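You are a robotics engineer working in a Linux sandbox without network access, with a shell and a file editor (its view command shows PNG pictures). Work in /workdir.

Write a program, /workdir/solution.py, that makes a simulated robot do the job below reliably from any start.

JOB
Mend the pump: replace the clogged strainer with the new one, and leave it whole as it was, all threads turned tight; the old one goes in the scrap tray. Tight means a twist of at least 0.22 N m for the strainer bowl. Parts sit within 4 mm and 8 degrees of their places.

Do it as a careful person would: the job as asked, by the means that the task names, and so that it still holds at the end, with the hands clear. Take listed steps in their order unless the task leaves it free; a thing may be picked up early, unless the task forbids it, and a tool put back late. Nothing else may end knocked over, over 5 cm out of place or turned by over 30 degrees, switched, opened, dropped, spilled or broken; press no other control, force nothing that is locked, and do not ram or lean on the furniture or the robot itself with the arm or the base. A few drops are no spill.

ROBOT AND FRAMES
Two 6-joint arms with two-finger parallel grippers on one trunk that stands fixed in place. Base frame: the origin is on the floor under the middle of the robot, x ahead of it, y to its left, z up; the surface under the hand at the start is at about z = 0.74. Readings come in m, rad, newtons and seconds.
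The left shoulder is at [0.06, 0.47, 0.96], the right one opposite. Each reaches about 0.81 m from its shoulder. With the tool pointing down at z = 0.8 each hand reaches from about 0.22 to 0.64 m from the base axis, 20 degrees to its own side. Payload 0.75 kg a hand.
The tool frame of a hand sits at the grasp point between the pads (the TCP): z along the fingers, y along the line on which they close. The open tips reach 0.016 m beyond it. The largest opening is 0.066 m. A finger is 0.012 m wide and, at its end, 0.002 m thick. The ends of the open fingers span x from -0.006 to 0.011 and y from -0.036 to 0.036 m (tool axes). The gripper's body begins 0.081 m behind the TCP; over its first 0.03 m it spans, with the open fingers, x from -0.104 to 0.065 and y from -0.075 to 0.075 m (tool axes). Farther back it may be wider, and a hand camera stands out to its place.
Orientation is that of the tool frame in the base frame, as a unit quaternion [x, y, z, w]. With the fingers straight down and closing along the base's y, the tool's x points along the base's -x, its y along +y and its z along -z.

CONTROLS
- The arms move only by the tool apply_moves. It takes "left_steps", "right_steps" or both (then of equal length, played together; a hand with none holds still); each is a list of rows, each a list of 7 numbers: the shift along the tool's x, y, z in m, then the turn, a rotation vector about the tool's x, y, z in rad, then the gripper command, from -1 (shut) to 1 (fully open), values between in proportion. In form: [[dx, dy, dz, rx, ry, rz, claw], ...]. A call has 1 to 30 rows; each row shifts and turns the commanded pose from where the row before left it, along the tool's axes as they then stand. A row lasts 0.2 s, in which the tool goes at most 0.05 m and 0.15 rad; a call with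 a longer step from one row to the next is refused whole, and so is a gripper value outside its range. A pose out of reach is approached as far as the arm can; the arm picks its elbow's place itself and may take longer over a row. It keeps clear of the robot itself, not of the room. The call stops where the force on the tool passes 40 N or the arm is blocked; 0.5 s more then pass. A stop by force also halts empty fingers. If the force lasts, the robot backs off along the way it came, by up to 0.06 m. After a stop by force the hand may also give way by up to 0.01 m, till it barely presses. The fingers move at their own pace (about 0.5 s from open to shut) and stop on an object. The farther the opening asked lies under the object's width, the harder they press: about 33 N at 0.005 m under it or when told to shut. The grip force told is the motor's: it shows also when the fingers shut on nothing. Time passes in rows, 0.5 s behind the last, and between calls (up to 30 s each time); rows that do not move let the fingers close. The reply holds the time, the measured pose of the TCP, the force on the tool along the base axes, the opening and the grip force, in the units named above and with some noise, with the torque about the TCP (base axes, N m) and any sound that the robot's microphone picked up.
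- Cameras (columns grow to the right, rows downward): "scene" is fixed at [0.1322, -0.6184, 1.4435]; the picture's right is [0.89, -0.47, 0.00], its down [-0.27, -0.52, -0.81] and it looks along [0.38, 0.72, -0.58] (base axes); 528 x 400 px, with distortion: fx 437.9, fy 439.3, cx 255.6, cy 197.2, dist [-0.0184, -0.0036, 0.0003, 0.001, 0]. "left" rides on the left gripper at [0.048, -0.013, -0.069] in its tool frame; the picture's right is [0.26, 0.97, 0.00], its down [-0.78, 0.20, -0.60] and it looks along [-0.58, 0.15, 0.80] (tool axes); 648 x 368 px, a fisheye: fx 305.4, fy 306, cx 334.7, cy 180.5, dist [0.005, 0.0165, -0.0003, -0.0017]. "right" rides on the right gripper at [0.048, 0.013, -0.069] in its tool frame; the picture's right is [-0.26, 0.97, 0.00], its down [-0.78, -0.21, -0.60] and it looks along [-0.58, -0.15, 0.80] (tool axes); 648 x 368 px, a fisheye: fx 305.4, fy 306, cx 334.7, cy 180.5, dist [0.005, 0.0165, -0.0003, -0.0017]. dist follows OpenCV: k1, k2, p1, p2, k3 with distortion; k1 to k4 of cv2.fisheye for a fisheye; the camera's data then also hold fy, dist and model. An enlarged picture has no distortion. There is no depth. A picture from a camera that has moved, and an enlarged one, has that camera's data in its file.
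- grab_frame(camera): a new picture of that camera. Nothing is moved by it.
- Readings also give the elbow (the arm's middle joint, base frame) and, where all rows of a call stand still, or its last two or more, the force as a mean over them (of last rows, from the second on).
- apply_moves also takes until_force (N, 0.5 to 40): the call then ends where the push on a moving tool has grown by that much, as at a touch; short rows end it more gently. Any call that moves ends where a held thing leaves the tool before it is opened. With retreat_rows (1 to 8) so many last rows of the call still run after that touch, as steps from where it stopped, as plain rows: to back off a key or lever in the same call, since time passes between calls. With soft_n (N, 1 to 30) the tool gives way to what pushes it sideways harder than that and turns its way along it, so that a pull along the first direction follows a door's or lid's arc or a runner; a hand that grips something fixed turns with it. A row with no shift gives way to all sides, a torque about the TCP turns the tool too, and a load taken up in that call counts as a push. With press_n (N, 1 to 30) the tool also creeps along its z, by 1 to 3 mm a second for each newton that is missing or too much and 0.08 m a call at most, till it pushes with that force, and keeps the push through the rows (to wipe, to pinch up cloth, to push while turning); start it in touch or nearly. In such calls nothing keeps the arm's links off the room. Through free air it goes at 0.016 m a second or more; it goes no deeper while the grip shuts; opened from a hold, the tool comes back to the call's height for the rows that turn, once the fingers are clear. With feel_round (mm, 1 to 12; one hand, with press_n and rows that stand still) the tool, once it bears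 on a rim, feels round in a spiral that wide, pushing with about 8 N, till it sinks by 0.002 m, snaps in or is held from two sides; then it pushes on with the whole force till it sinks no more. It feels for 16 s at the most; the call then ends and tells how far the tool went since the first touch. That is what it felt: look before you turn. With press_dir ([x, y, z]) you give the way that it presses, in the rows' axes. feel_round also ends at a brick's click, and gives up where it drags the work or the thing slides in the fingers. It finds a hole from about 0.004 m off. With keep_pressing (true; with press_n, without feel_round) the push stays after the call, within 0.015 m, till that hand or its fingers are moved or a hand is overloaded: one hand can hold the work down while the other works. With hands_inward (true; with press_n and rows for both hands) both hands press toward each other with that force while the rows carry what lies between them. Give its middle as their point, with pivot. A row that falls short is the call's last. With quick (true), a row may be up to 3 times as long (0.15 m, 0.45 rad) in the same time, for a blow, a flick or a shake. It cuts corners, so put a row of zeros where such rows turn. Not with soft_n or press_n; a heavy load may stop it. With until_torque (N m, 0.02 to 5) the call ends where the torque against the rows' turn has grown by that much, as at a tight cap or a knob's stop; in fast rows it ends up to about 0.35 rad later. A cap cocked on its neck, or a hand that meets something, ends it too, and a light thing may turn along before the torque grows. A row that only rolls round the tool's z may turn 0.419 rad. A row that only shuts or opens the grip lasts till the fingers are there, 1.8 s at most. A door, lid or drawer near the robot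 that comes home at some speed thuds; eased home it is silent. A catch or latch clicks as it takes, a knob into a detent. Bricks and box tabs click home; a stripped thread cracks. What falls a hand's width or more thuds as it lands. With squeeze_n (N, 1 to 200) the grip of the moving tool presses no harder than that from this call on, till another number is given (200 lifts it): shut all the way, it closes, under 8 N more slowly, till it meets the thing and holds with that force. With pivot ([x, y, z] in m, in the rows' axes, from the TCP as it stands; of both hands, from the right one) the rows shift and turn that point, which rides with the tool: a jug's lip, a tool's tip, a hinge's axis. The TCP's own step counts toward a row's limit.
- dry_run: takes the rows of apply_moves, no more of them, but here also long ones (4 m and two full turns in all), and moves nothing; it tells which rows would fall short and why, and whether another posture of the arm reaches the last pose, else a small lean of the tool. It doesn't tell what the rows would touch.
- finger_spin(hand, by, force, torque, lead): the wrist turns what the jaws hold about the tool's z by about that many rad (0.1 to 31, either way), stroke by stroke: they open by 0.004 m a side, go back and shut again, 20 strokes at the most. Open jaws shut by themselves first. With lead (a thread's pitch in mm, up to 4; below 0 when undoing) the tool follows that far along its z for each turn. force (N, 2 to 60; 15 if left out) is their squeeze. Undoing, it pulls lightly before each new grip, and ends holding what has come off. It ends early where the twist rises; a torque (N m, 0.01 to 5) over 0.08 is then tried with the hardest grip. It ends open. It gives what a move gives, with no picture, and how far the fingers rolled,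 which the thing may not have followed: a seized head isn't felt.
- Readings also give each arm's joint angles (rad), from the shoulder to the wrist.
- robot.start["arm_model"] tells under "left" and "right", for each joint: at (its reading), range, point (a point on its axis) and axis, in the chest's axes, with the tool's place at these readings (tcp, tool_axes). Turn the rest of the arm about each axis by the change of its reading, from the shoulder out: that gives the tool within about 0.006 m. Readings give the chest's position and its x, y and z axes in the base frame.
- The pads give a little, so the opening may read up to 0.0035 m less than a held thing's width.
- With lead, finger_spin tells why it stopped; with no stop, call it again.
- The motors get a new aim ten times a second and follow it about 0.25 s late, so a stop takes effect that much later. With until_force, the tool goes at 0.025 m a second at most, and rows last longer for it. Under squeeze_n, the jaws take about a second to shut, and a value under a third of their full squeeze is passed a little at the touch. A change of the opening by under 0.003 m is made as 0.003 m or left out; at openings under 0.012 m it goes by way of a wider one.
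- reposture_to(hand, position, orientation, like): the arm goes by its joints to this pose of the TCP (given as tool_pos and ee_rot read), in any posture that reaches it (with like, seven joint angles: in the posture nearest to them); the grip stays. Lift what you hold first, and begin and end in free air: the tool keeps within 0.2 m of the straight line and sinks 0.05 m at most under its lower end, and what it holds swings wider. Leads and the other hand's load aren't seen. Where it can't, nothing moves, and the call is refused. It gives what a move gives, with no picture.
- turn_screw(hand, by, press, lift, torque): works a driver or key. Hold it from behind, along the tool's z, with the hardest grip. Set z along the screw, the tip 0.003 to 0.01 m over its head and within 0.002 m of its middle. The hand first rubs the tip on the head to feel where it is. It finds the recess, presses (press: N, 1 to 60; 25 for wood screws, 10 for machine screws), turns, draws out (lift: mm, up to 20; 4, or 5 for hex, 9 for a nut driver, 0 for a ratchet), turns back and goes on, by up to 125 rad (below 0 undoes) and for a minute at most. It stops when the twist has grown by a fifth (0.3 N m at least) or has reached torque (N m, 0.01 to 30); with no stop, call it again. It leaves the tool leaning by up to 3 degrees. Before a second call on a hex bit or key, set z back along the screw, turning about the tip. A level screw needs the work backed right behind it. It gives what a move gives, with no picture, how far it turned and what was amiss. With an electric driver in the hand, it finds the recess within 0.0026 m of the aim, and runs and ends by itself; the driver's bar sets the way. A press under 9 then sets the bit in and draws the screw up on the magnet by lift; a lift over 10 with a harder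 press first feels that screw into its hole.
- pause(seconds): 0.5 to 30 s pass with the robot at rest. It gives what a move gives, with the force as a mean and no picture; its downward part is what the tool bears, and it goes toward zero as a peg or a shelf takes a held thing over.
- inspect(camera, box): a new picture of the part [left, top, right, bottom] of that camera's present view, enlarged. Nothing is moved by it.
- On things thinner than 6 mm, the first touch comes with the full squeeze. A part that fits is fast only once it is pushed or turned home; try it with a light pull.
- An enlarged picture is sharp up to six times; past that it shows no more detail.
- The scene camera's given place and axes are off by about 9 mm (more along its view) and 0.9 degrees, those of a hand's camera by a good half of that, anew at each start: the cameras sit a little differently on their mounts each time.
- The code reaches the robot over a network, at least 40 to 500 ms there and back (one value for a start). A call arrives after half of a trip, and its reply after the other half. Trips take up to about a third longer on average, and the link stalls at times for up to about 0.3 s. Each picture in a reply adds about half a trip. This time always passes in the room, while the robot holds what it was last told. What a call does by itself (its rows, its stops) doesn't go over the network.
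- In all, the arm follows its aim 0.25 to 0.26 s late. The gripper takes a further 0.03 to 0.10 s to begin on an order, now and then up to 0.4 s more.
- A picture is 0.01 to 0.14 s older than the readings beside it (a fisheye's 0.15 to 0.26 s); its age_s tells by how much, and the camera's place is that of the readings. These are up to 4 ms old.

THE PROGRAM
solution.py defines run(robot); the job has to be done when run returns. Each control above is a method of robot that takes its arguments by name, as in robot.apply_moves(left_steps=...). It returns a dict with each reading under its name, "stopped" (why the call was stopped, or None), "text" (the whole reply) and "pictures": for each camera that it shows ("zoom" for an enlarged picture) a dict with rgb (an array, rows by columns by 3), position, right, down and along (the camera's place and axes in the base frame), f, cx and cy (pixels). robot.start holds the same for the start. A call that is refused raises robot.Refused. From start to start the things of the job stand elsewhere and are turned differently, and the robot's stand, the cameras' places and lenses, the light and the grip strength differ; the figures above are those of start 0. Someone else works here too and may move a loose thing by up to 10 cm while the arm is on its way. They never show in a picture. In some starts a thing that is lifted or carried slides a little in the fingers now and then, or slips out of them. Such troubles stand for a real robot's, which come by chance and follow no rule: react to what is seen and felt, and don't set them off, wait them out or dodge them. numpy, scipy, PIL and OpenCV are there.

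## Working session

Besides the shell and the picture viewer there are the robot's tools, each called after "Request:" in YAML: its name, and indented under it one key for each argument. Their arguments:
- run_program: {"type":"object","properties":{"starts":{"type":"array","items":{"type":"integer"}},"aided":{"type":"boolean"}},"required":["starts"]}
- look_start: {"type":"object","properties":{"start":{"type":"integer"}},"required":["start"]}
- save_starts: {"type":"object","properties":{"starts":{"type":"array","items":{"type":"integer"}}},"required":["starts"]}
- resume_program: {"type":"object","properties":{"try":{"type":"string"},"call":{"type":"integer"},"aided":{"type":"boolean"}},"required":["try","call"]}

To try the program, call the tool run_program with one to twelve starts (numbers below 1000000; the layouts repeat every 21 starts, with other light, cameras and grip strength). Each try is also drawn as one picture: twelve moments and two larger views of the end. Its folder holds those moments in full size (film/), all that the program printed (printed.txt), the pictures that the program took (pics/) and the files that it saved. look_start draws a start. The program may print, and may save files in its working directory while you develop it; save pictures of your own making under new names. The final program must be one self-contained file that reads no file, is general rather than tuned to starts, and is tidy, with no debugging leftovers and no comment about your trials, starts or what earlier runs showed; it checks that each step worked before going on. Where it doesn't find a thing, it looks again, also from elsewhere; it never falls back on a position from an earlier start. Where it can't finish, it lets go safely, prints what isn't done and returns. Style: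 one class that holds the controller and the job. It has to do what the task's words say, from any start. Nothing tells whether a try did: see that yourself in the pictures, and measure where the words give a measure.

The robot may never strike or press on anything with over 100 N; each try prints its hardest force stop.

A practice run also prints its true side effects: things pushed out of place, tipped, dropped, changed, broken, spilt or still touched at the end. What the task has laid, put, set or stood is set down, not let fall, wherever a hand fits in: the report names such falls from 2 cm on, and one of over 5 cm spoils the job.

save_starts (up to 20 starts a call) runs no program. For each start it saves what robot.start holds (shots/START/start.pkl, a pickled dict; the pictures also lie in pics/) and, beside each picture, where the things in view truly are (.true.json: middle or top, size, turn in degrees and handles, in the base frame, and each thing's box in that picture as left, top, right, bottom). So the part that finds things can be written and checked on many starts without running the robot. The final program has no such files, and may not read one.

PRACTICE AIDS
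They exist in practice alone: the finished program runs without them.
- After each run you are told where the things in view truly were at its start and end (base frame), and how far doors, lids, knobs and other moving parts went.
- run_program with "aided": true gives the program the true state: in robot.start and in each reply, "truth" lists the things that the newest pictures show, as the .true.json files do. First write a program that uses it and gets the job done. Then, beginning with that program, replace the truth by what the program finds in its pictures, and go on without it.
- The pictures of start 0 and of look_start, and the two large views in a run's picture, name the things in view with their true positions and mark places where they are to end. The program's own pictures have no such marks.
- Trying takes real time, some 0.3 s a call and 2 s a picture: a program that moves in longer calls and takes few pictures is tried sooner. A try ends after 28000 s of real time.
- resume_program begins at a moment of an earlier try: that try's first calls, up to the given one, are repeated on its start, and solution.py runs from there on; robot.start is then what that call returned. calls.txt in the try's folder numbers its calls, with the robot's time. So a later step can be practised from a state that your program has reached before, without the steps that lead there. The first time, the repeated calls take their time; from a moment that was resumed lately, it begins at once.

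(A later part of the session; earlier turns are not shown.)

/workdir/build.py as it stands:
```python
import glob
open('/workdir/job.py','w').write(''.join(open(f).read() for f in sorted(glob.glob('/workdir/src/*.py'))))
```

```bash
cd /workdir && python3 build.py && wc -l job.py && sed -n 1,420p job.py
```

```text
1435 job.py
"""Replace the clogged strainer of the paint feed pump.

The arms calibrate themselves from their own pictures, map the bench, take the bowl, spring, disc and
old strainer off the rod, put the old strainer in the scrap tray, and build the pump up again.
A part's pose has its origin in the middle of the part's top face and its z axis out of that face.
"""
from collections import namedtuple
from contextlib import suppress
from itertools import islice, product
from types import SimpleNamespace

import cv2
import numpy as np
from scipy.optimize import least_squares
from scipy.spatial.transform import Rotation

UP = np.array([0.0, 0.0, 1.0])
SIDE = {'left': 1.0, 'right': -1.0}
JOINTS = [0, 1, 3, 4, 5, 6]
# Lag of each joint behind its aim: a fixed share and one that grows with the tool's lever arm.
FRICTION = np.array([[2.5, 2.7, 7.3, 1.8, 3.2, 3.8], [0, 34, 0, 0, 0, 0]]) / 1000
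SAG = np.array([[0, -3.8, 4.6, 0, 2.3, 0], [0, 60, 0, 0, 30, 0]]) / 1000
LINK, WRIST, REACH, MAX_ROLL, MAX_OPENING = 0.303, 0.2, 0.59, 2.65, 0.066
# Corners of a finger in the tool frame, y counted outward from its pad.
FINGER = [(x, y, z) for xs, out, z in [((-0.004, 0.009), 0.004, 0.019), ((-0.015, 0.008), 0.03, -0.032), ((-0.028, 0.03), 0.024, -0.048),
                                       ((-0.028, 0.025), 0.024, -0.07)] for x in xs for y in (-0.002, out)]
# The corners of the open fingertips that stand out in a hand's pictures.
TIPS = np.array([(0.0087, -0.033, 0.016), (0.0087, 0.033, 0.016)])
# Balls (x, y, z, radius) that enclose a finger and the rest of the hand.
FINGER_BALLS = [(0.002, 0.002, 0.01, 0.007), (0.002, 0.005, -0.01, 0.013), (0.001, 0.008, -0.032, 0.02), (0, 0.01, -0.056, 0.025)]
HAND_BALLS = [(0, y, -0.1, 0.028) for y in (-0.054, -0.018, 0.018, 0.054)] + [
    (-0.078, 0, -0.115, 0.037), (-0.04, 0, -0.115, 0.036), (0.056, 0, -0.085, 0.028), (0, 0, -0.15, 0.045), (0, 0, -0.2, 0.05)]
# A way to hold a part: the angle between the fingers and its axis, and the end that they take.
Hold = namedtuple('Hold', 'hand pitch at_foot', defaults=(0.0, False))
# Such angles for a part that stands, to stand a lying one up, and to take a lying one from above.
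PITCHES, SLANT, ACROSS = (0.0, 0.15, 0.3, 0.45, 0.6, 0.75, 0.9, -0.3, -0.6), -0.75, (-1.57, 1.57, -1.1, 1.1, -2.04, 2.04)
# Room wanted round the hand; the last resorts use up what its enclosing balls have to spare.
GAPS, LAST_RESORTS = (0.015, 0.007, 0.001), (-0.004, -0.009)
VEERS, RETRIES, MAX_SKEW = (0.0, 0.8, -0.8), 8, 0.15
WIDE = (100, 0, 548, 368)
CELL = 0.002
GRID = np.stack(np.meshgrid(np.arange(0.16, 0.86, CELL), np.arange(-0.6, 0.6, CELL), indexing='ij'), axis=-1)

BOWL, SPRING, DISC, OLD, NEW = 'bowl', 'spring', 'sealing disc', 'old strainer', 'new strainer'
STACK = [NEW, DISC, SPRING, BOWL]
# top: height of the top face over the bench when fitted; depth: how far under that face the fingers cross the part's axis,
# and pad: how far beyond the grasp point they do; rims: (depth, radius, arc) of the circles that show as edges from the top,
# and bands: (depth, radius) of those that show from the side; walls: (from depth, to depth, radius).
STRAINER = dict(radius=0.015, hole=0.0076, height=0.07, top=0.139, depth=0.015, pad=0.005, squeeze=20,
                rims=[(0, 0.015, 'all'), (0, 0.0076, 'all'), (0.07, 0.015, 'near')],
                bands=[(0, 0.015), (0.07, 0.015)], walls=[(0.005, 0.07, 0.0148)])
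PARTS = {
    BOWL: SimpleNamespace(radius=0.0255, hole=0, height=0.129, top=0.184, depth=0.012, pad=0.0, squeeze=200, colour='grey',
                          rims=[(0.001, 0.0257, 'far'), (0.0225, 0.026, 'near'), (0.107, 0.0224, 'near'), (0.129, 0.0257, 'near')],
                          bands=[(0, 0.025), (0.0225, 0.026), (0.11, 0.0257), (0.129, 0.0257)],
                          walls=[(0.002, 0.022, 0.026), (0.113, 0.129, 0.0257)]),
    SPRING: SimpleNamespace(radius=0.0118, hole=0.0094, height=0.024, top=0.175, depth=0.011, pad=0.008, squeeze=20, colour='white',
                            rims=[(0.0015, 0.0116, 'far'), (0.0015, 0.0093, 'all'), (0.022, 0.0116, 'near')],
                            bands=[(0.001, 0.0114), (0.023, 0.0114)], walls=[(0.003, 0.022, 0.0116)]),
    DISC: SimpleNamespace(radius=0.0175, hole=0.0076, height=0.012, top=0.151, depth=0.004, pad=0.011, squeeze=20, colour='red',
                          rims=[(0, 0.0175, 'all'), (0, 0.0076, 'all'), (0.012, 0.0175, 'near')],
                          bands=[(0, 0.0175), (0.012, 0.0175)], walls=[(0, 0.012, 0.0175)]),
    OLD: SimpleNamespace(colour='teal', **STRAINER),
    NEW: SimpleNamespace(colour='white', **STRAINER),
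}
ROD_TOP, ROD_RADIUS, THREAD_LENGTH, THREAD_LEAD = 0.167, 0.007, 0.009, 0.003 / (2 * np.pi)
# Twists as read, which hold up to 0.1 N m of the wrist's own friction, and the wrist's range for a stroke.
SNUG, ENOUGH, TIGHT, STROKE = 0.17, 0.32, 0.42, 5.0
# Boxes (low corner, high corner) round the pump, from the foot of its rod: x to the back, y along the motor.
PUMP = [((-0.037, -0.037, 0), (0.06, 0.037, 0.056)), ((0.005, -0.062, 0), (0.04, 0.062, 0.045)),
        ((0.06, -0.045, 0), (0.195, 0.295, 0.16)), ((0.08, -0.04, 0), (0.17, 0.25, 0.193))]
# The leaflet leans back from this foot by this angle, beside the pump.
LEAFLET_FOOT, LEAFLET_LEAN, LEAFLET = (0.168, -0.05, 0), 0.52, ((0, -0.43, 0), (0.1, 0, 0.31))
PLATFORM = ((-0.3, -0.6, 0), (0.2, 0.6, 0.86))
TRAY_FLOOR, TRAY_RIM, PEG_BOARD, PUMP_HEAD = 0.004, 0.03, 0.008, 0.055


def turn(vector):
    return cv2.Rodrigues(np.array(vector, float))[0]


def rotvec(matrix):
    return Rotation.from_matrix(matrix).as_rotvec()


def unit(vectors):
    return vectors / np.linalg.norm(vectors, axis=-1, keepdims=True)


def frame(position, rotation=np.eye(3)):
    out = np.eye(4)
    out[:3, :3], out[:3, 3] = rotation, position
    return out


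def apply(pose, points):
    return np.asarray(points) @ pose[:3, :3].T + pose[:3, 3]


def raised(pose, height):
    return frame(UP * height) @ pose


def spun(pose, angle):
    return pose @ frame(np.zeros(3), turn(UP * angle))


def downward(position, yaw=0.0, pitch=0.0, roll=0.0):
    """Tool pose with the fingers down and the camera facing `yaw`; `pitch` swings the fingers that way."""
    return frame(position, turn(UP * yaw) @ np.diag([-1.0, 1.0, -1.0]) @ turn([0, -pitch, 0]) @ turn([roll, 0, 0]))


def lying(name, ground, heading, slope=0.0):
    """The pose of a part that lies over a point of the ground, its top end toward `heading` and its x axis up."""
    part = PARTS[name]
    middle = ground + UP * (part.radius * np.cos(slope) + part.height / 2 * abs(np.sin(slope)))
    return frame(middle, turn(UP * (heading + np.pi)) @ turn([0, slope - np.pi / 2, 0])) @ frame(UP * part.height / 2)


def middle_of(name, pose):
    return apply(pose, UP * -PARTS[name].height / 2)


def grip_frame(name, hold=Hold(None)):
    """Where a part lies in the tool frame when it is taken in a hold."""
    part = PARTS[name]
    depth = part.height - part.depth if hold.at_foot else part.depth
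    return frame(UP * part.pad) @ np.linalg.inv(downward(UP * -depth, np.pi * (hold.pitch > 1), hold.pitch))


def gape(name):
    """How far the fingers open round a part."""
    return min(2 * PARTS[name].radius + 0.018, MAX_OPENING)


def stands(pose):
    return pose[2, 2] > 0.7


def alike(name, pose):
    """The poses in which a part looks the same: turned about its axis if it stands, end for end if it lies."""
    if stands(pose):
        return [spun(pose, yaw) for yaw in np.arange(36) * np.pi / 18]
    return [pose] if name == BOWL else [pose, pose @ frame(UP * -PARTS[name].height, turn([np.pi, 0, 0]))]


def ramp(value, low, high):
    return np.clip((value - low) / (high - low), 0, 1)


class PumpRepair:
    def __init__(self, robot):
        self.robot = robot
        self.state = dict(robot.start)
        self.offsets = {hand: np.zeros(6) for hand in SIDE}
        self.command = {hand: self.tool(hand) for hand in SIDE}
        self.mount = {hand: np.linalg.inv(self.tool(hand)) @ self.given(robot.start['pictures'][hand]) for hand in SIDE}
        self.camera = dict(self.mount)
        self.width = dict.fromkeys(SIDE, MAX_OPENING)
        self.gape = MAX_OPENING
        self.adrift = set()
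        self.busy = self.main = None
        self.views = []
        self.table = 0.74
        self.table_tint = self.bare = self.pump = self.tray = None
        self.fitted = [OLD, DISC, SPRING, BOWL]
        self.rise = dict.fromkeys(PARTS, 0.0)
        self.where = {}
        self.held = self.astray = None
        self.shifted = {}
        self.wound = 0.0
        self.setbacks = 0
        self.todo = [('calibrate_arm', 'left'), ('calibrate_arm', 'right'), ('find_things', 'bench'),
                     ('set_aside', BOWL), ('set_aside', SPRING), ('set_aside', DISC), ('scrap', OLD),
                     *[('refit', name) for name in STACK], ('tighten', BOWL), ('check_scrap', OLD)]

    # ---- kinematics

    def forward(self, hand, q):
        """Tool pose and Jacobian at joint angles q."""
        model = self.robot.start['arm_model'][hand]
        moved = frame(self.robot.start['chest position'])
        axes, points = [], []
        for angle, joint in zip(q, JOINTS):
            axis, point = unit(np.array(model['axis'][joint])), np.array(model['point'][joint])
            axes.append(moved[:3, :3] @ axis)
            points.append(apply(moved, point))
            rotation = turn(axis * (angle - model['at'][joint]))
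            moved = moved @ frame(point - rotation @ point, rotation)
        left, _, right = np.linalg.svd(np.transpose(model['tool_axes']))
        tool = moved @ frame(model['tcp'], left @ right)
        return tool, np.vstack([np.cross(axes, tool[:3, 3] - np.array(points)).T, np.transpose(axes)])

    def inverse(self, hand, tool, seed):
        q = np.array(seed, float)
        for _ in range(60):
            now, jacobian = self.forward(hand, q)
            error = np.r_[tool[:3, 3] - now[:3, 3], rotvec(tool[:3, :3] @ now[:3, :3].T)]
            if np.abs(error).max() < 1e-6:
                return q
            step = np.linalg.solve(jacobian.T @ jacobian + 1e-7 * np.eye(6), jacobian.T @ error)
            q += step * min(1.0, 0.3 / np.abs(step).max())
            q[2] = max(q[2], 0.1)
        raise RuntimeError(f'the {hand} hand cannot reach {tool[:3, 3].round(3)}')

    def posture(self, hand, tool):
        """The elbow-up joint angles of a pose, with the wrist's roll in its middle turn."""
        bearing = self.bearing(hand, tool[:3, 3] - WRIST * tool[:3, 2])
        roll = np.angle(complex(tool[1, 1], -tool[0, 1]) * np.exp(-1j * bearing))
        q = self.inverse(hand, tool, [-bearing, 0.4, 1.2, 0.0, 1.3, roll])
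        if q[4] < 0:
            q[3:] = q[3] + np.pi, -q[4], q[5] + np.pi
        return np.angle(np.exp(1j * q))

    def joints(self, hand):
        return np.array(self.state[hand + '_joint angles'])[JOINTS] + self.offsets[hand]

    def tool(self, hand):
        return self.forward(hand, self.joints(hand))[0]

    def shoulder(self, hand):
        return np.add(self.robot.start['chest position'], self.robot.start['arm_model'][hand]['point'][1])

    def bearing(self, hand, point):
        away = point - self.shoulder(hand)
        return np.arctan2(away[1], away[0])

    def stretch(self, hand, tools):
        """Distance from the shoulder to the wrist."""
        return np.linalg.norm(tools[..., :3, 3] - WRIST * tools[..., :3, 2] - self.shoulder(hand), axis=-1)

    # ---- motion

    def aim(self, hand, q, way=0):
        """The pose to command for a posture: it leads each joint by its sag and, along its way, by its friction."""
        lever = -self.forward(hand, q)[1][2]
        lead = way * (FRICTION[0] + FRICTION[1] * lever) - (SAG[0] + SAG[1] * lever)
        return self.forward(hand, q + lead - self.offsets[hand])[0]

    def anchor(self, hand):
        """Give the arm an absolute aim where it stands, so that the relative rows start from a known pose."""
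        here = self.aim(hand, self.joints(hand))
        position, orientation = here[:3, 3].round(4), Rotation.from_matrix(here[:3, :3]).as_quat().round(4)
        try:
            self.state.update(self.robot.reposture_to(hand=hand, position=position.tolist(), orientation=orientation.tolist(),
                                                      like=self.state[hand + '_joint angles']))
            self.command[hand] = frame(position, Rotation.from_quat(orientation).as_matrix())
            self.adrift.discard(hand)
        except self.robot.Refused:
            self.adrift.add(hand)

    def send(self, hand, commands, **options):
        """Command a series of poses; return why the robot stopped short, or None."""
        rows, claw = [], 2 * self.width[hand] / MAX_OPENING - 1
        for command in commands:
            step = np.linalg.inv(self.command[hand]) @ command
            row = np.r_[step[:3, 3], rotvec(step[:3, :3]), claw].round(4)
            rows.append(row.tolist())
            self.command[hand] = self.command[hand] @ frame(row[:3], turn(row[3:6]))
        self.state.update(self.robot.apply_moves(**{hand + '_steps': rows}, **options))
        stopped = self.state['stopped']
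        if stopped:
            self.command[hand] = self.forward(hand, self.joints(hand) - self.offsets[hand])[0]
        if stopped or hand in self.adrift:
            self.anchor(hand)
        self.check_grip()
        return stopped

    def follow(self, hand, path):
        steps = np.diff(path, axis=0)
        ways = np.sign(steps) * (np.abs(steps) > 0.001 / len(steps))
        commands = [self.aim(hand, q, way) for q, way in [*zip(path[1:], ways), *[(path[-1], ways[-1])] * 2, (path[-1], 0)]]
        for i in range(0, len(commands), 30):
            stopped = self.send(hand, commands[i:i + 30])
            if stopped:
                raise RuntimeError(f'the {hand} hand was stopped: {stopped}')

    def line(self, hand, q, goal, step):
        """Joint path along a straight line from posture q to a pose."""
        start = self.forward(hand, q)[0]
        shift, spin = goal[:3, 3] - start[:3, 3], rotvec(goal[:3, :3] @ start[:3, :3].T)
        count = int(max(np.linalg.norm(shift) / step, np.linalg.norm(spin) / 0.1)) + 1
        path = [q]
        for share in np.arange(1, count + 1) / count:
            path.append(self.inverse(hand, frame(start[:3, 3] + shift * share, turn(spin * share) @ start[:3, :3]), path[-1]))
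        return path

    def move(self, hand, *goals, step=0.02):
        path = [self.joints(hand)]
        for goal in goals:
            path += self.line(hand, path[-1], goal, step)[1:]
        self.follow(hand, path)

    def settle(self, hand, goal, tolerance=0.001):
        trim = np.zeros(3)
        for _ in range(4):
            miss = self.tool(hand)[:3, 3] - goal[:3, 3]
            if np.linalg.norm(miss * [1, 1, 0.5]) < tolerance:
                return
            trim -= 0.3 * np.clip(miss, -0.003, 0.003)
            self.move(hand, frame(trim) @ goal)

    def lower(self, hand, goal):
        """Go gently down to a pose, a second time if the arm lags; return how far above it the tool stays."""
        for extra in (0.0, 0.001):
            self.move(hand, raised(goal, -extra), step=0.003)
            lag = self.tool(hand)[2, 3] - goal[2, 3]
            if lag < 0.004:
                break
        return lag

    def set_width(self, hand, width, squeeze=200):
        self.width[hand] = min(width, MAX_OPENING)
        self.send(hand, [self.command[hand]], squeeze_n=squeeze)

    # ---- pictures

    @staticmethod
    def given(picture):
        return frame(picture['position'], turn(rotvec(np.c_[picture['right'], picture['down'], picture['along']])))

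    def look(self, hand, box=WIDE):
        self.state.update(self.robot.pause(seconds=0.5))
        self.check_grip()
        picture = self.robot.inspect(camera=hand, box=[int(round(edge)) for edge in box])['pictures']['zoom']
        view = SimpleNamespace(hand=hand, rgb=picture['rgb'], f=picture['f'], middle=np.array([picture['cx'], picture['cy']]),
                               given=self.given(picture), reading=self.joints(hand) - self.offsets[hand],
                               width=self.state[hand + '_opening'], load=self.load(hand), cache={})
        return self.pose_view(view)

    def pose_view(self, view):
        hand = view.hand
        view.q = self.inverse(hand, view.given @ np.linalg.inv(self.mount[hand]), view.reading)
        view.tool = self.forward(hand, view.q + self.offsets[hand])[0]
        view.camera = view.tool @ self.camera[hand]
        return view

    def look_at(self, hand, name, pose, margin):
        """An enlarged picture of a part and a margin round it."""
        lens, part = self.robot.start['pictures'][hand], PARTS[name]
        ends = apply(np.linalg.inv(self.tool(hand) @ self.camera[hand]) @ pose, [(0, 0, 0), (0, 0, -part.height)])
        pixels = [lens['cx'], lens['cy']] + lens['f'] * np.arccos(unit(ends)[:, 2:]) * unit(ends[:, :2])
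        radii = lens['f'] * (part.radius + margin) / np.linalg.norm(ends, axis=1, keepdims=True)
        low, high, size = (pixels - radii).min(0), (pixels + radii).max(0), np.array(lens['rgb'].shape[1::-1])
        half = np.clip((high - low).max() / 2, 40, size[1] / 2)
        middle = np.clip((low + high) / 2, half, size - half)
        view = self.look(hand, np.r_[middle - half, middle + half])
        if part.top < ROD_TOP and np.linalg.norm(pose[:3, 3] - self.seat(name)[:3, 3]) < 0.015:
            end = [(ROD_RADIUS * np.cos(angle), ROD_RADIUS * np.sin(angle), z) for angle in np.arange(0, 6.3, 0.4) for z in (part.top, ROD_TOP)]
            self.hide(view, apply(self.pump, end))
        return view

    @staticmethod
    def project(view, points):
        local = apply(np.linalg.inv(view.camera), points)
        return local[..., :2] / np.maximum(local[..., 2:], 1e-3) * view.f + view.middle

    def sample(self, view, image, points):
        """Values of a picture-sized image at a two-dimensional array of points; zero outside the picture."""
        return cv2.remap(image, self.project(view, points).astype(np.float32), None, cv2.INTER_LINEAR)

    # ---- calibration

    def survey(self, hand):
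        """Pictures of the bench from postures that turn every joint; other ones after a setback."""
        side, extra, views = SIDE[hand], 0.012 * self.setbacks, []
        for x, y, height, yaw, pitch, roll in [
                (0.30, 0.12, 0.34, -0.3, 0.0, 0.0), (0.27, 0.06, 0.29, 0.2, -0.35, 0.0), (0.38, 0.12, 0.28, 0.5, 0.0, 0.0),
                (0.44, 0.20, 0.29, -0.2, 0.35, 0.0), (0.40, 0.16, 0.27, -0.9, 0.0, 0.0), (0.30, 0.10, 0.26, -0.5, -0.1, 0.3),
                (0.28, 0.22, 0.26, -0.4, 0.45, 0.0), (0.27, 0.24, 0.36, -0.5, -0.3, 0.0), (0.40, 0.32, 0.34, -1.0, 0.0, 0.0),
                (0.33, 0.30, 0.30, -0.3, 0.0, -0.3), (0.32, 0.20, 0.26, 0.2, 0.0, 0.0), (0.32, 0.20, 0.32, -0.5, -0.2, 0.0)]:
            tool = downward([x + extra, y * side, self.table + height + extra], yaw * side, pitch, roll * side)
            self.travel(hand, self.within_reach(hand, tool))
            views.append(self.look(hand))
        return views

    @staticmethod
    def matches(views):
        """Rows of (view, other view, ray, other ray) for features that two pictures share."""
        sift, matcher = cv2.SIFT_create(1200, contrastThreshold=0.015, enable_precise_upscale=True), cv2.BFMatcher()
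        features, pairs = [], []
        for view in views:
            points, codes = sift.detectAndCompute(cv2.cvtColor(view.rgb, cv2.COLOR_RGB2GRAY), None)
            flat = (cv2.KeyPoint_convert(points) - view.middle) / view.f
            features.append((unit(np.c_[flat, np.ones(len(flat))]), np.sqrt(codes / codes.sum(1, keepdims=True))))
        for i, (rays, codes) in enumerate(features):
            for j, (other_rays, other_codes) in enumerate(features[:i]):
                found = [(rays[a.queryIdx], other_rays[a.trainIdx]) for a, b in matcher.knnMatch(codes, other_codes, k=2)
                         if a.distance < 0.75 * b.distance]
                if len(found) >= 15:
                    pairs += [(i, j, *u, *v) for u, v in found if np.linalg.norm(u - v) > 0.01]
        return np.array(pairs)

    def tip_rays(self, views):
        """The rays from a hand's camera to the corners of its fingertips, which stay dark in all its pictures."""
        light, view, rays = np.sort([view.rgb.max(-1) for view in views], axis=0)[-3], views[0], []
        for tip in TIPS:
            middle = self.project(view, apply(view.tool, tip))
            crop = cv2.resize(cv2.getRectSubPix(light, (110, 110), tuple(middle)), None, fx=4, fy=4, interpolation=cv2.INTER_CUBIC)
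            labels = cv2.connectedComponents(cv2.threshold(crop, 0, 1, cv2.THRESH_BINARY_INV | cv2.THRESH_OTSU)[1])[1]
            pixels = np.argwhere(labels == 1 + np.bincount(labels.ravel(), minlength=2)[1:].argmax())[:, ::-1]
            outward = pixels @ [-0.6 * np.sign(tip[1]), -1]
            corner = middle + (pixels[outward >= outward.max() - 1.5].mean(0) - 219.5) / 4
            rays.append(unit(np.r_[(corner - view.middle) / view.f, 1]))
        return np.array(rays)

    def calibrate(self, hand, views):
        """Find the joint offsets and the camera mount that make the matched rays of all pictures meet and fit the fingertips."""
        mounts = np.array([np.linalg.inv(self.forward(hand, view.reading)[0]) @ view.given for view in views])
        mount = self.mount[hand] = frame(np.median(mounts[:, :3, 3], axis=0), Rotation.from_matrix(mounts[:, :3, :3]).mean().as_matrix())
        angles = [self.pose_view(view).q for view in views]
        pairs, rays = self.matches(views), self.tip_rays(views)
        if len(pairs) < 300:
            raise RuntimeError(f'the {hand} camera sees too little to be calibrated')
        i, j = pairs[:, :2].astype(int).T
        spread = np.array([0.03, 0.003, 0.01, 0.06, 0.04, 0.06] + [0.004] * 3 + [0.008] * 3)
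        drift = self.forward(hand, angles[-1])[1][:3] * spread[:6] / 0.005

        def misses(x):
            x = x * spread
```

```bash
cd /workdir && sed -n 420,790p job.py
```

```text
            x = x * spread
            cameras = np.array([self.forward(hand, q + x[:6])[0] for q in angles]) @ mount @ frame(x[6:9], turn(x[9:]))
            a = np.einsum('nij,nj->ni', cameras[i, :3, :3], pairs[:, 2:5])
            b = np.einsum('nij,nj->ni', cameras[j, :3, :3], pairs[:, 5:8])
            base = cameras[i, :3, 3] - cameras[j, :3, 3]
            across_a, across_b = np.cross(base, a), np.cross(base, b)
            return (across_a * b).sum(1) / np.sqrt((across_a ** 2 + across_b ** 2).sum(1))

        def tip_misses(x):
            x = x * spread
            return (unit(apply(np.linalg.inv(mount @ frame(x[6:9], turn(x[9:]))), TIPS)) - rays).ravel() / 0.001

        x = np.zeros(12)
        for scale in np.repeat([0.02, 0.008, 0.003, 0.0015, 0.001], 3):
            weight = 1 / (1 + (misses(x) / scale) ** 2) / (6 * scale)
            x = least_squares(lambda y: np.r_[misses(y) * weight, tip_misses(y), drift @ y[:6], y], x, max_nfev=3).x
        if np.sum(np.abs(misses(x)) < 0.002) < max(400, 0.15 * len(pairs)):
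            raise RuntimeError(f'the pictures of the {hand} camera do not agree with each other')
        x *= spread
        self.offsets[hand], self.camera[hand] = x[:6], mount @ frame(x[6:9], turn(x[9:]))
        for view in views:
            self.pose_view(view)

    # ---- the bench

    def tint(self, rgb, colour):
        """How well each pixel fits a named colour, from 0 to 1."""
        red, green, blue = np.moveaxis(np.log(rgb.astype(np.float32) + 6), -1, 0)
        light = np.maximum(red, np.maximum(green, blue))
        grey = ramp(light - np.minimum(red, np.minimum(green, blue)), 0.45, 0.25)
        if colour == 'red':
            return ramp(red - green, 0.55, 0.8) * ramp(blue - green, 0.35, 0.15)
        if colour == 'purple':
            return ramp(red - green, 0.1, 0.3) * ramp(blue - green, 0.05, 0.2)
        if colour == 'teal':
            return ramp(np.minimum(green, blue) - red, 0.1, 0.3)
        if colour == 'white':
            return grey * ramp(light, 4.5, 5.0)
        if colour == 'grey':
            return np.maximum(grey, ramp(light, 3.8, 3.3))
        redder, bluer = red - green - self.table_tint[0], blue - green - self.table_tint[1]
        # In shadow the wood looks yellower.
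        return ramp(np.hypot(redder, np.maximum(bluer, 0.4 * bluer)), 0.36, 0.22)

    def tinted(self, view, colour):
        if colour not in view.cache:
            view.cache[colour] = self.tint(view.rgb, colour).astype(np.float32)
        return view.cache[colour]

    def flatten(self, view, height, grid=GRID):
        """The picture laid on a level plane over the bench, and where that is neither outside it nor hidden by the hand."""
        points = np.dstack([grid, np.full(grid.shape[:2], self.table + height)])
        free = self.unhidden(view).copy()
        for *centre, radius in view.load:
            centre = apply(view.tool, centre)
            size = 1.4 * radius * view.f / np.linalg.norm(centre - view.camera[:3, 3])
            cv2.circle(free, self.project(view, centre).clip(-9000, 9000).astype(int).tolist(), int(size), 0, -1)
        return self.sample(view, cv2.GaussianBlur(view.rgb, (0, 0), 0.7), points), self.sample(view, free, points) > 0.99

    def unhidden(self, view):
        """Mask of the pixels that the hand's own fingers, and whatever else is known to be in the way, leave free."""
        if 'free' not in view.cache:
            view.cache['free'] = np.ones(view.rgb.shape[:2], np.float32)
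            for side in (1, -1):
                self.hide(view, apply(view.tool, [(x, side * (view.width / 2 + y), z) for x, y, z in FINGER]))
        return view.cache['free']

    def hide(self, view, corners):
        cv2.fillConvexPoly(self.unhidden(view), cv2.convexHull(self.project(view, corners).clip(-9000, 9000).astype(np.int32)), 0)

    def colour_share(self, views, colour, height, grid=GRID):
        flat = [self.flatten(view, height, grid) for view in views]
        return sum(self.tint(image, colour) * valid for image, valid in flat) / (sum(valid * 1.0 for _, valid in flat) + 0.5)

    def top_score(self, views, name, height, grid=GRID):
        """How well the pictures show the round top of a part at each cell of a level plane over the bench."""
        part, cell = PARTS[name], grid[1, 0, 0] - grid[0, 0, 0]
        span = np.arange(-int(part.radius / cell) - 2, int(part.radius / cell) + 3) * cell
        offset = span[:, None] + 1j * span
        circle = sum(np.exp(-((abs(offset) - r) / cell) ** 2) / r for r in (part.radius, part.hole) if r)
        circle = circle * np.exp(2j * np.angle(offset)) / circle.sum()
        face = (abs(offset) > part.hole) & (abs(offset) < part.radius)
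        total, seen = 0, 0
        for view in views:
            image, valid = self.flatten(view, height, grid)
            light = np.sqrt(image.astype(np.float32) + 10)
            slope = cv2.Sobel(light, -1, 0, 1) + 1j * cv2.Sobel(light, -1, 1, 0)
            edges = (slope ** 2).sum(2) / ((abs(slope) ** 2).sum(2) + 25)
            outline = cv2.filter2D(edges.real, -1, circle.real) + cv2.filter2D(edges.imag, -1, circle.imag)
            plain = self.tint(image, part.colour) * (1 - abs(edges) * (name == BOWL))
            score = np.sqrt(np.maximum(outline * cv2.filter2D(plain, -1, face / face.sum()), 0))
            valid = cv2.erode(valid.astype(np.uint8), face.astype(np.uint8))
            total, seen = total + valid * cv2.dilate(score, np.ones((3, 3))), seen + valid
        return cv2.GaussianBlur(total / (seen + 0.05 * len(views)), (0, 0), 0.7)

    def best_top(self, views, name, heights, grid=GRID):
        """The likeliest place of a part's top and its score."""
        scores = np.array([self.top_score(views, name, height, grid) for height in heights])
        level, *cell = np.unravel_index(scores.argmax(), scores.shape)
        return np.r_[grid[tuple(cell)], self.table + heights[level]], scores.max()

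    @staticmethod
    def on_map(values, points):
        """Values of a map of the bench under an array of points."""
        cells = np.clip(np.round((points[..., :2] - GRID[0, 0]) / CELL).astype(int), 0, np.array(values.shape) - 1)
        return values[cells[..., 0], cells[..., 1]]

    def top_view(self, views):
        """The bench from straight above, as most pictures show it."""
        images, valid = (np.array(column) for column in zip(*[self.flatten(view, 0) for view in views]))
        ordered = np.sort(np.where(valid[..., None], images, 255), axis=0)
        return np.take_along_axis(ordered, (valid.sum(0) // 2).clip(0, len(views) - 1)[None, ..., None], axis=0)[0]

    def best_pump(self, views, image):
        """The likeliest pose of the pump and its score: a round cap with the purple body behind it, squared to the edge of the base."""
        caps, purple = self.top_score(views, BOWL, PARTS[BOWL].top), self.colour_share(views, 'purple', 0.08)
        peaks = np.where(caps == cv2.dilate(caps, np.ones((25, 25))), caps, 0)
        body = [(x, y, 0) for x in np.arange(0.06, 0.13, 0.01) for y in np.arange(-0.03, 0.24, 0.01)]
        base = [(x, y, 0) for x in np.arange(0.03, 0.11, CELL) for y in np.arange(0.07, 0.24, CELL)]
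        light = cv2.GaussianBlur(image[..., 1].astype(np.float32), (0, 0), 1.5)
        edges = (cv2.Sobel(light, -1, 0, 1) + 1j * cv2.Sobel(light, -1, 1, 0)) ** 2
        guesses = []
        for cell in zip(*np.unravel_index(np.argsort(-peaks, axis=None)[:20], peaks.shape)):
            poses = [frame([*GRID[cell], self.table], turn(UP * yaw)) for yaw in np.arange(-1.6, 1.6, 0.03)]
            shares = [self.on_map(purple, apply(pose, body)).mean() for pose in poses]
            pose = poses[np.argmax(shares)]
            skew = np.angle(self.on_map(edges, apply(pose, base)).sum() * complex(pose[0, 0], -pose[1, 0]) ** 2) / 2
            guesses.append((spun(pose, np.clip(skew, -0.25, 0.25)), max(shares) * caps[cell]))
        return max(guesses, key=lambda guess: guess[1])

    def map_bare(self, image):
        """Mark the bench's bare cells: of its colour, free of edges, and joined to the strip in front of the pump."""
        front = apply(self.pump, [(x, y, 0) for x in np.arange(-0.14, -0.06, 0.01) for y in np.arange(-0.1, 0.1, 0.01)])
        front = front[front[:, 0] > PLATFORM[1][0]]
        red, green, blue = (self.on_map(channel, front) for channel in np.moveaxis(np.log(image + 6.0), -1, 0))
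        self.table_tint = np.median(red - green), np.median(blue - green)
        light = cv2.GaussianBlur(np.log(image[..., 1] + 6.0), (0, 0), 1.0)
        smooth = np.hypot(cv2.Sobel(light, -1, 0, 1), cv2.Sobel(light, -1, 1, 0)) < 0.45
        smooth &= light < np.log(cv2.medianBlur(np.ascontiguousarray(image[..., 1]), 71) + 6.0) + 0.22
        labels = cv2.connectedComponents((smooth & (self.tint(image, 'bench') > 0.5)).astype(np.uint8), connectivity=4)[1]
        bare = labels == 1 + np.bincount(self.on_map(labels, front), minlength=2)[1:].argmax()
        self.bare = cv2.morphologyEx(bare.astype(np.uint8), cv2.MORPH_CLOSE, np.ones((13, 13))) > 0

    def map_tray(self, views):
        """Mark the tray's cells: the largest patch that is red both at the height of its floor and at that of its rim."""
        red = np.minimum(*[self.colour_share(views, 'red', height) for height in (TRAY_FLOOR, TRAY_RIM)]) > 0.4
        labels = cv2.connectedComponents(cv2.morphologyEx(red.astype(np.uint8), cv2.MORPH_CLOSE, np.ones((5, 5))))[1]
        tray = (labels == 1 + np.bincount(labels.ravel(), minlength=2)[1:].argmax()).astype(np.uint8)
        if tray.sum() * CELL ** 2 < 0.009:
            return False
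        self.tray = cv2.fillConvexPoly(tray, cv2.convexHull(cv2.findNonZero(tray)), 1) > 0
        return True

    @staticmethod
    def room(cells):
        return cv2.distanceTransform(np.pad(cells, 1).astype(np.uint8), cv2.DIST_L2, 5)[1:-1, 1:-1] * CELL

    @staticmethod
    def patch(point, reach, cell):
        span = np.arange(-reach, reach + cell / 2, cell)
        return np.stack(np.meshgrid(point[0] + span, point[1] + span, indexing='ij'), axis=-1)

    # ---- outlines

    @staticmethod
    def outline(view, name, pose):
        """Points and tangents, in the part's own frame, of the edges that it shows to a camera."""
        eye = apply(np.linalg.inv(pose), view.camera[:3, 3])
        facing, away = np.arctan2(eye[1], eye[0]), np.hypot(*eye[:2])
        part, points, tangents = PARTS[name], [], []
        limit = np.arccos(min(part.radius / away, 1))
        flank = [(*band, 'near') for band in part.bands[:-1]] + [(*part.bands[-1], 'far' if eye[2] < -part.height - 0.01 else 'near')]
        for depth, radius, arc in part.rims if eye[2] > 0.01 else flank:
            low, high = {'all': (0, 2 * np.pi), 'near': (-limit, limit), 'far': (limit, 2 * np.pi - limit)}[arc]
            for angle in facing + np.arange(low + 0.05, high, 0.12):
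                points.append((radius * np.cos(angle), radius * np.sin(angle), -depth))
                tangents.append((-np.sin(angle), np.cos(angle), 0))
        for (first, last, radius), angle in product(part.walls * bool(limit > 0.5), (facing - limit, facing + limit)):
            for depth in np.linspace(first, last, 12):
                points.append((radius * np.cos(angle), radius * np.sin(angle), -depth))
                tangents.append(UP)
        return np.array(points), np.array(tangents)

    def trace(self, view, name, pose):
        """The outline's points that no finger hides, with their pixels and their normals in the picture."""
        points, tangents = self.outline(view, name, pose)
        shown = self.sample(view, self.unhidden(view), apply(pose, points)[None])[0] > 0.99
        if shown.sum() < 20:
            shown[:] = True
        points, tangents = points[shown], tangents[shown]
        pixels = self.project(view, apply(pose, points))
        along = unit(self.project(view, apply(pose, points + 1e-4 * tangents)) - pixels)
        return points, pixels, along[:, ::-1] * [-1, 1]

    @staticmethod
    def edge_strength(view, pixels, normals, blur):
        """From 0 to 1: how clearly the picture has an edge across these normals at a two-dimensional array of pixels."""
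        blur = round(max(blur, 1.0), 1)
        if blur not in view.cache:
            image = cv2.GaussianBlur(np.sqrt(view.rgb.astype(np.float32) + 10), (0, 0), blur)
            view.cache[blur] = [cv2.Sobel(image, -1, dx, 1 - dx, scale=2 * blur) for dx in (1, 0)]
        gx, gy = (cv2.remap(slope, pixels.astype(np.float32), None, cv2.INTER_LINEAR) for slope in view.cache[blur])
        across = np.linalg.norm(gx * normals[..., :1] + gy * normals[..., 1:], axis=-1)
        along = np.linalg.norm(gy * normals[..., :1] - gx * normals[..., 1:], axis=-1)
        strength = np.maximum(across - 1.5 * along, 0)
        return strength / (strength + 4)

    def face_colour(self, view, name, poses):
        """The share of the part's own colour on its top face, for each of an array of poses."""
        part = PARTS[name]
        ring = [np.exp(1j * angle) * (part.hole + share * (part.radius - part.hole)) for angle in np.arange(16) * np.pi / 8 for share in (0.3, 0.8)]
        points = np.c_[np.real(ring), np.imag(ring), np.zeros(32), np.ones(32)] @ poses[:, :3].transpose(0, 2, 1)
        shown = self.sample(view, self.unhidden(view), points)
        return (self.sample(view, self.tinted(view, part.colour), points) * shown).sum(1) / (shown.sum(1) + 1)

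    def fit(self, view, name, pose, reach, spread):
        """Fit a part to a picture: try shifts and tilts within `reach` in its own frame, then pull it onto the edges.

        Returns its pose, the share of its outline that lies on edges, and the share of its own colour on its top."""
        scale = view.f / np.linalg.norm(pose[:3, 3] - view.camera[:3, 3])
        steps = [0.001, 0.001, 0.002, 0.015, 0.015]
        axes = [np.arange(-round(r / step), round(r / step) + 1) * step for r, step in zip(reach, steps)]
        changes = np.stack(np.meshgrid(*axes), axis=-1).reshape(-1, 5)
        poses = np.tile(np.eye(4), (len(changes), 1, 1))
        poses[:, :3, 3], poses[:, :3, :3] = changes[:, :3], Rotation.from_rotvec(np.pad(changes[:, 3:], ((0, 0), (0, 1)))).as_matrix()
        poses = pose @ poses
        points, _, normals = self.trace(view, name, pose)
        pixels = self.project(view, np.c_[points, np.ones(len(points))] @ poses[:, :3].transpose(0, 2, 1))
        score = self.edge_strength(view, pixels, normals, 0.0005 * scale).mean(1) * (0.5 + self.face_colour(view, name, poses))
        x = changes[np.argmax(score * np.exp(-0.01 * ((changes / spread) ** 2).sum(1)))]

        def placed(change):
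            return pose @ frame(change[:3], turn([*change[3:], 0]))

        def misses(change):
            return ((self.project(view, apply(placed(change), points)) - marks) * normals).sum(1) / scale

        offsets = np.linspace(-1, 1, 41)[:, None]
        for span in (0.001, 0.0007, 0.0005):
            points, pixels, normals = self.trace(view, name, placed(x))
            strength = self.edge_strength(view, pixels + offsets[..., None] * span * scale * normals, normals, 0.00018 * scale)
            strength[1:-1] *= (strength[1:-1] >= strength[2:]) & (strength[1:-1] >= strength[:-2])
            strength[[0, -1]] = 0
            best = (strength * np.exp(-offsets ** 2)).argmax(0)
            marks, weight = pixels + offsets[best] * span * scale * normals, strength[best, np.arange(len(best))]
            for _ in range(3):
                trust = weight / (1 + (misses(x) / (0.4 * span)) ** 2) / 0.0006
                x = least_squares(lambda y: np.r_[misses(y) * trust, y / spread], x, x_scale=spread, max_nfev=3).x
        return placed(x), np.mean((weight > 0.2) & (np.abs(misses(x)) < 0.0003)), self.face_colour(view, name, placed(x)[None])[0]

    def flank_score(self, view, name, poses, blur):
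        """How well a picture shows a part from its side, for each of an array of poses, and the share of it in sight."""
        part = PARTS[name]
        eye = np.einsum('nji,nj->ni', poses[:, :3, :3], view.camera[:3, 3] - poses[:, :3, 3])

        def place(marks, swing=0.0, slide=0.0):
            angle, depth, radius = np.transpose(marks)
            ring = radius * np.exp(1j * (np.arctan2(eye[:, 1:2], eye[:, :1]) + angle + swing))
            return np.dstack(np.broadcast_arrays(ring.real, ring.imag, slide - depth, 1)) @ poses[:, :3].transpose(0, 2, 1)

        def edges(marks, blur, **along):
            pixels = self.project(view, place(marks))
            normals = unit(self.project(view, place(marks, **along)) - pixels)[..., ::-1] * [-1, 1]
            return self.edge_strength(view, pixels, normals, blur * view.f / np.linalg.norm(eye[len(eye) // 2])).mean(1)

        def share(marks, colour):
            return self.sample(view, self.tinted(view, colour), place(marks)).mean(1)

        walls = [(depth, radius) for first, last, radius in part.walls for depth in np.linspace(first, last, 8)[1:-1]]
        sides, face = ([(angle, *wall) for wall in walls for angle in (-spread, spread)] for spread in (1.5, 0.5))
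        bands = [(angle, *band) for band in part.bands for angle in np.linspace(-1.0, 1.0, 5)]
        beside = [(angle, depth, part.radius + 0.008) for depth in np.linspace(-0.01, part.height + 0.01, 5) for angle in (-1.5, 1.5)]
        beside += [(angle, depth, part.radius) for depth in (-0.018, part.height + 0.018) for angle in (-1, 0, 1)]
        inside = np.minimum(3 * edges(face, 0.0004, swing=0.01) if name == SPRING else (share(face, part.colour) + 0.1) / 0.6, 1)
        outside = np.minimum(share(beside, 'bench') + share(beside, 'red') + 0.1, 0.9) / 0.9
        score = np.sqrt(edges(sides, blur, slide=1e-4) * edges(bands, blur, swing=0.01) * inside * outside)
        return score, self.sample(view, self.unhidden(view), place(sides + bands)).mean(1)

    def best_lying(self, views, name, point, reach):
        """The likeliest pose of a part that lies or leans on the bench or in the tray round a point, and its score."""
        def judge(cells, headings, slopes, blur):
            grounds = np.c_[cells, self.table + TRAY_FLOOR * self.on_map(self.tray, cells)]
            best = []
            for heading, slope in product(headings, slopes):
                poses = np.tile(lying(name, np.zeros(3), heading, slope), (len(cells), 1, 1))
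                poses[:, :3, 3] += grounds
                scores, shown = np.swapaxes([self.flank_score(view, name, poses, blur) for view in views], 0, 1)
                scores = (scores * (shown > 0.9)).sum(0) / np.maximum((shown > 0.9).sum(0), 2) - 0.3 * min(abs(slope), 0.14)
                best += [(scores[i], cells[i], heading, slope, poses[i]) for i in np.argsort(-scores)[:2]]
            return sorted(best, key=lambda entry: -entry[0])

        cells = self.patch(point, reach, 0.004 if name == BOWL else 0.003).reshape(-1, 2)
        cells = cells[self.distance(np.c_[cells, np.full(len(cells), self.table + 0.01)], self.obstacles(name)) > 0.005]
        cells = cells[self.colour_share(views, 'bench', PARTS[name].radius, cells[None])[0] < 0.9 + 0.2 * (name == BOWL)]
        if name == DISC:
            cells = cells[self.on_map(self.room(~self.tray), cells) > 0.02]
        if not len(cells):
            return None, 0.0
        slopes, nods = ([0], np.zeros(1)) if name in (SPRING, DISC) else ([0, -0.42, 0.42], np.linspace(-0.14, 0.14, 5))
        rough = judge(cells, np.arange(0, np.pi * (2 if name == BOWL else 1), 0.13), slopes, 0.002)[:8]
        fine = [judge(self.patch(cell, 0.006, 0.001).reshape(-1, 2), heading + np.arange(-0.12, 0.13, 0.03), slope + nods, 0.001)[0]
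                for _, cell, heading, slope, _ in rough]
        score, *_, pose = max(fine, key=lambda entry: entry[0])
        return pose, score

    # ---- planning

    def obstacles(self, without=None):
        """Boxes (pose, low corner, high corner) round all that stands on the bench but one part."""
        boxes = [(np.eye(4), *PLATFORM)]
        if self.pump is not None:
            boxes += [(self.pump, *box) for box in PUMP]
            boxes.append((self.pump @ frame(LEAFLET_FOOT, turn([0, LEAFLET_LEAN, 0])), *LEAFLET))
            if without not in self.fitted:
                radius = max([ROD_RADIUS] + [PARTS[name].radius for name in self.fitted])
                top = max([ROD_TOP] + [PARTS[name].top for name in self.fitted])
                boxes.append((self.pump, (-radius, -radius, 0), (radius, radius, top)))
        if self.tray is not None:
            middle, size, angle = cv2.minAreaRect(GRID[self.tray].astype(np.float32))
            for quarter in range(4):
                x, y = np.roll(size, quarter) / 2
                boxes.append((spun(frame([*middle, self.table]), np.radians(angle + 90 * quarter)), (x - 0.003, -y, 0), (x, y, TRAY_RIM)))
        for name, pose in self.where.items():
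            if name != without:
                part = PARTS[name]
                boxes.append((pose, (-part.radius, -part.radius, -part.height), (part.radius, part.radius, 0)))
        return boxes

    @staticmethod
    def distance(points, boxes):
        """How far each of an array of points is from the nearest box."""
        nearest = np.inf
        for pose, low, high in boxes:
            local = apply(np.linalg.inv(pose), points)
            nearest = np.minimum(nearest, np.linalg.norm(local - np.clip(local, low, high), axis=-1))
        return nearest

    def load(self, hand):
        """Balls, in the tool frame, that enclose what a hand holds."""
        if not self.held or self.held.hand != hand:
            return []
        part = PARTS[self.held.name]
        return [(*apply(self.held.grip, UP * -depth), part.radius) for depth in np.linspace(0, max(part.height - part.radius, 0), 7)]

    def forearm(self, hand, tools):
        """The wrist and the direction from it to the elbow."""
        wrist = tools[..., :3, 3] - WRIST * tools[..., :3, 2]
        half = (self.shoulder(hand) - wrist) / 2
        rise = np.sqrt(np.maximum(LINK ** 2 - (half ** 2).sum(-1, keepdims=True), 0))
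        return wrist, unit(half + rise * unit(np.cross(half, np.cross(UP, half))))

    def clearance(self, hand, tools, width, boxes, load=()):
        """The smallest gap that the hand, its load and the forearm leave, for an array of tool poses."""
        balls = np.array([(x, side * (width / 2 + y), z, r) for x, y, z, r in FINGER_BALLS for side in (1, -1)] + HAND_BALLS + list(load))
        wrist, direction = self.forearm(hand, tools)
        centres = np.concatenate([balls[:, :3] @ tools[..., :3, :3].swapaxes(-1, -2) + tools[..., None, :3, 3],
                                  wrist[..., None, :] + np.arange(1, 5)[:, None] * 0.06 * direction[..., None, :]], axis=-2)
        radii = np.r_[balls[:, 3], [0.045] * 4]
        floor = centres[..., 2] - self.table + np.where(np.arange(len(radii)) < 4, 0.035, 0.008)
        return (np.minimum(floor, self.distance(centres, boxes)) - radii).min(-1)

    def stance(self, hand, pose, grip, name=None, least=-0.012, veer=0.0, spare=0.0):
        """The roomiest tool pose that has the frame `grip` at `pose` or at one like it; None if all are cramped.

        With `spare`, an angle, the joints keep that far off their limits, and the reach and the gap have a margin to match."""
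        tools = np.array(alike(name, pose)) @ np.linalg.inv(grip)
        swept = np.array([tools, raised(tools, 0.045), tools @ frame(UP * -0.045)]) if name else tools[None]
        wrist, direction = self.forearm(hand, swept)
        bend, hinge = np.arccos(-(direction * swept[..., :3, 2]).sum(-1)), unit(np.cross(swept[..., :3, 2], direction))
        rolls = np.minimum((hinge * unit(np.cross(UP, wrist - self.shoulder(hand)))).sum(-1), (hinge * swept[..., :3, 1]).sum(-1))
        usable = (self.stretch(hand, swept) < REACH - 0.1 * spare) & (bend > 0.35 + spare) & (bend < 2.1 - spare)
```

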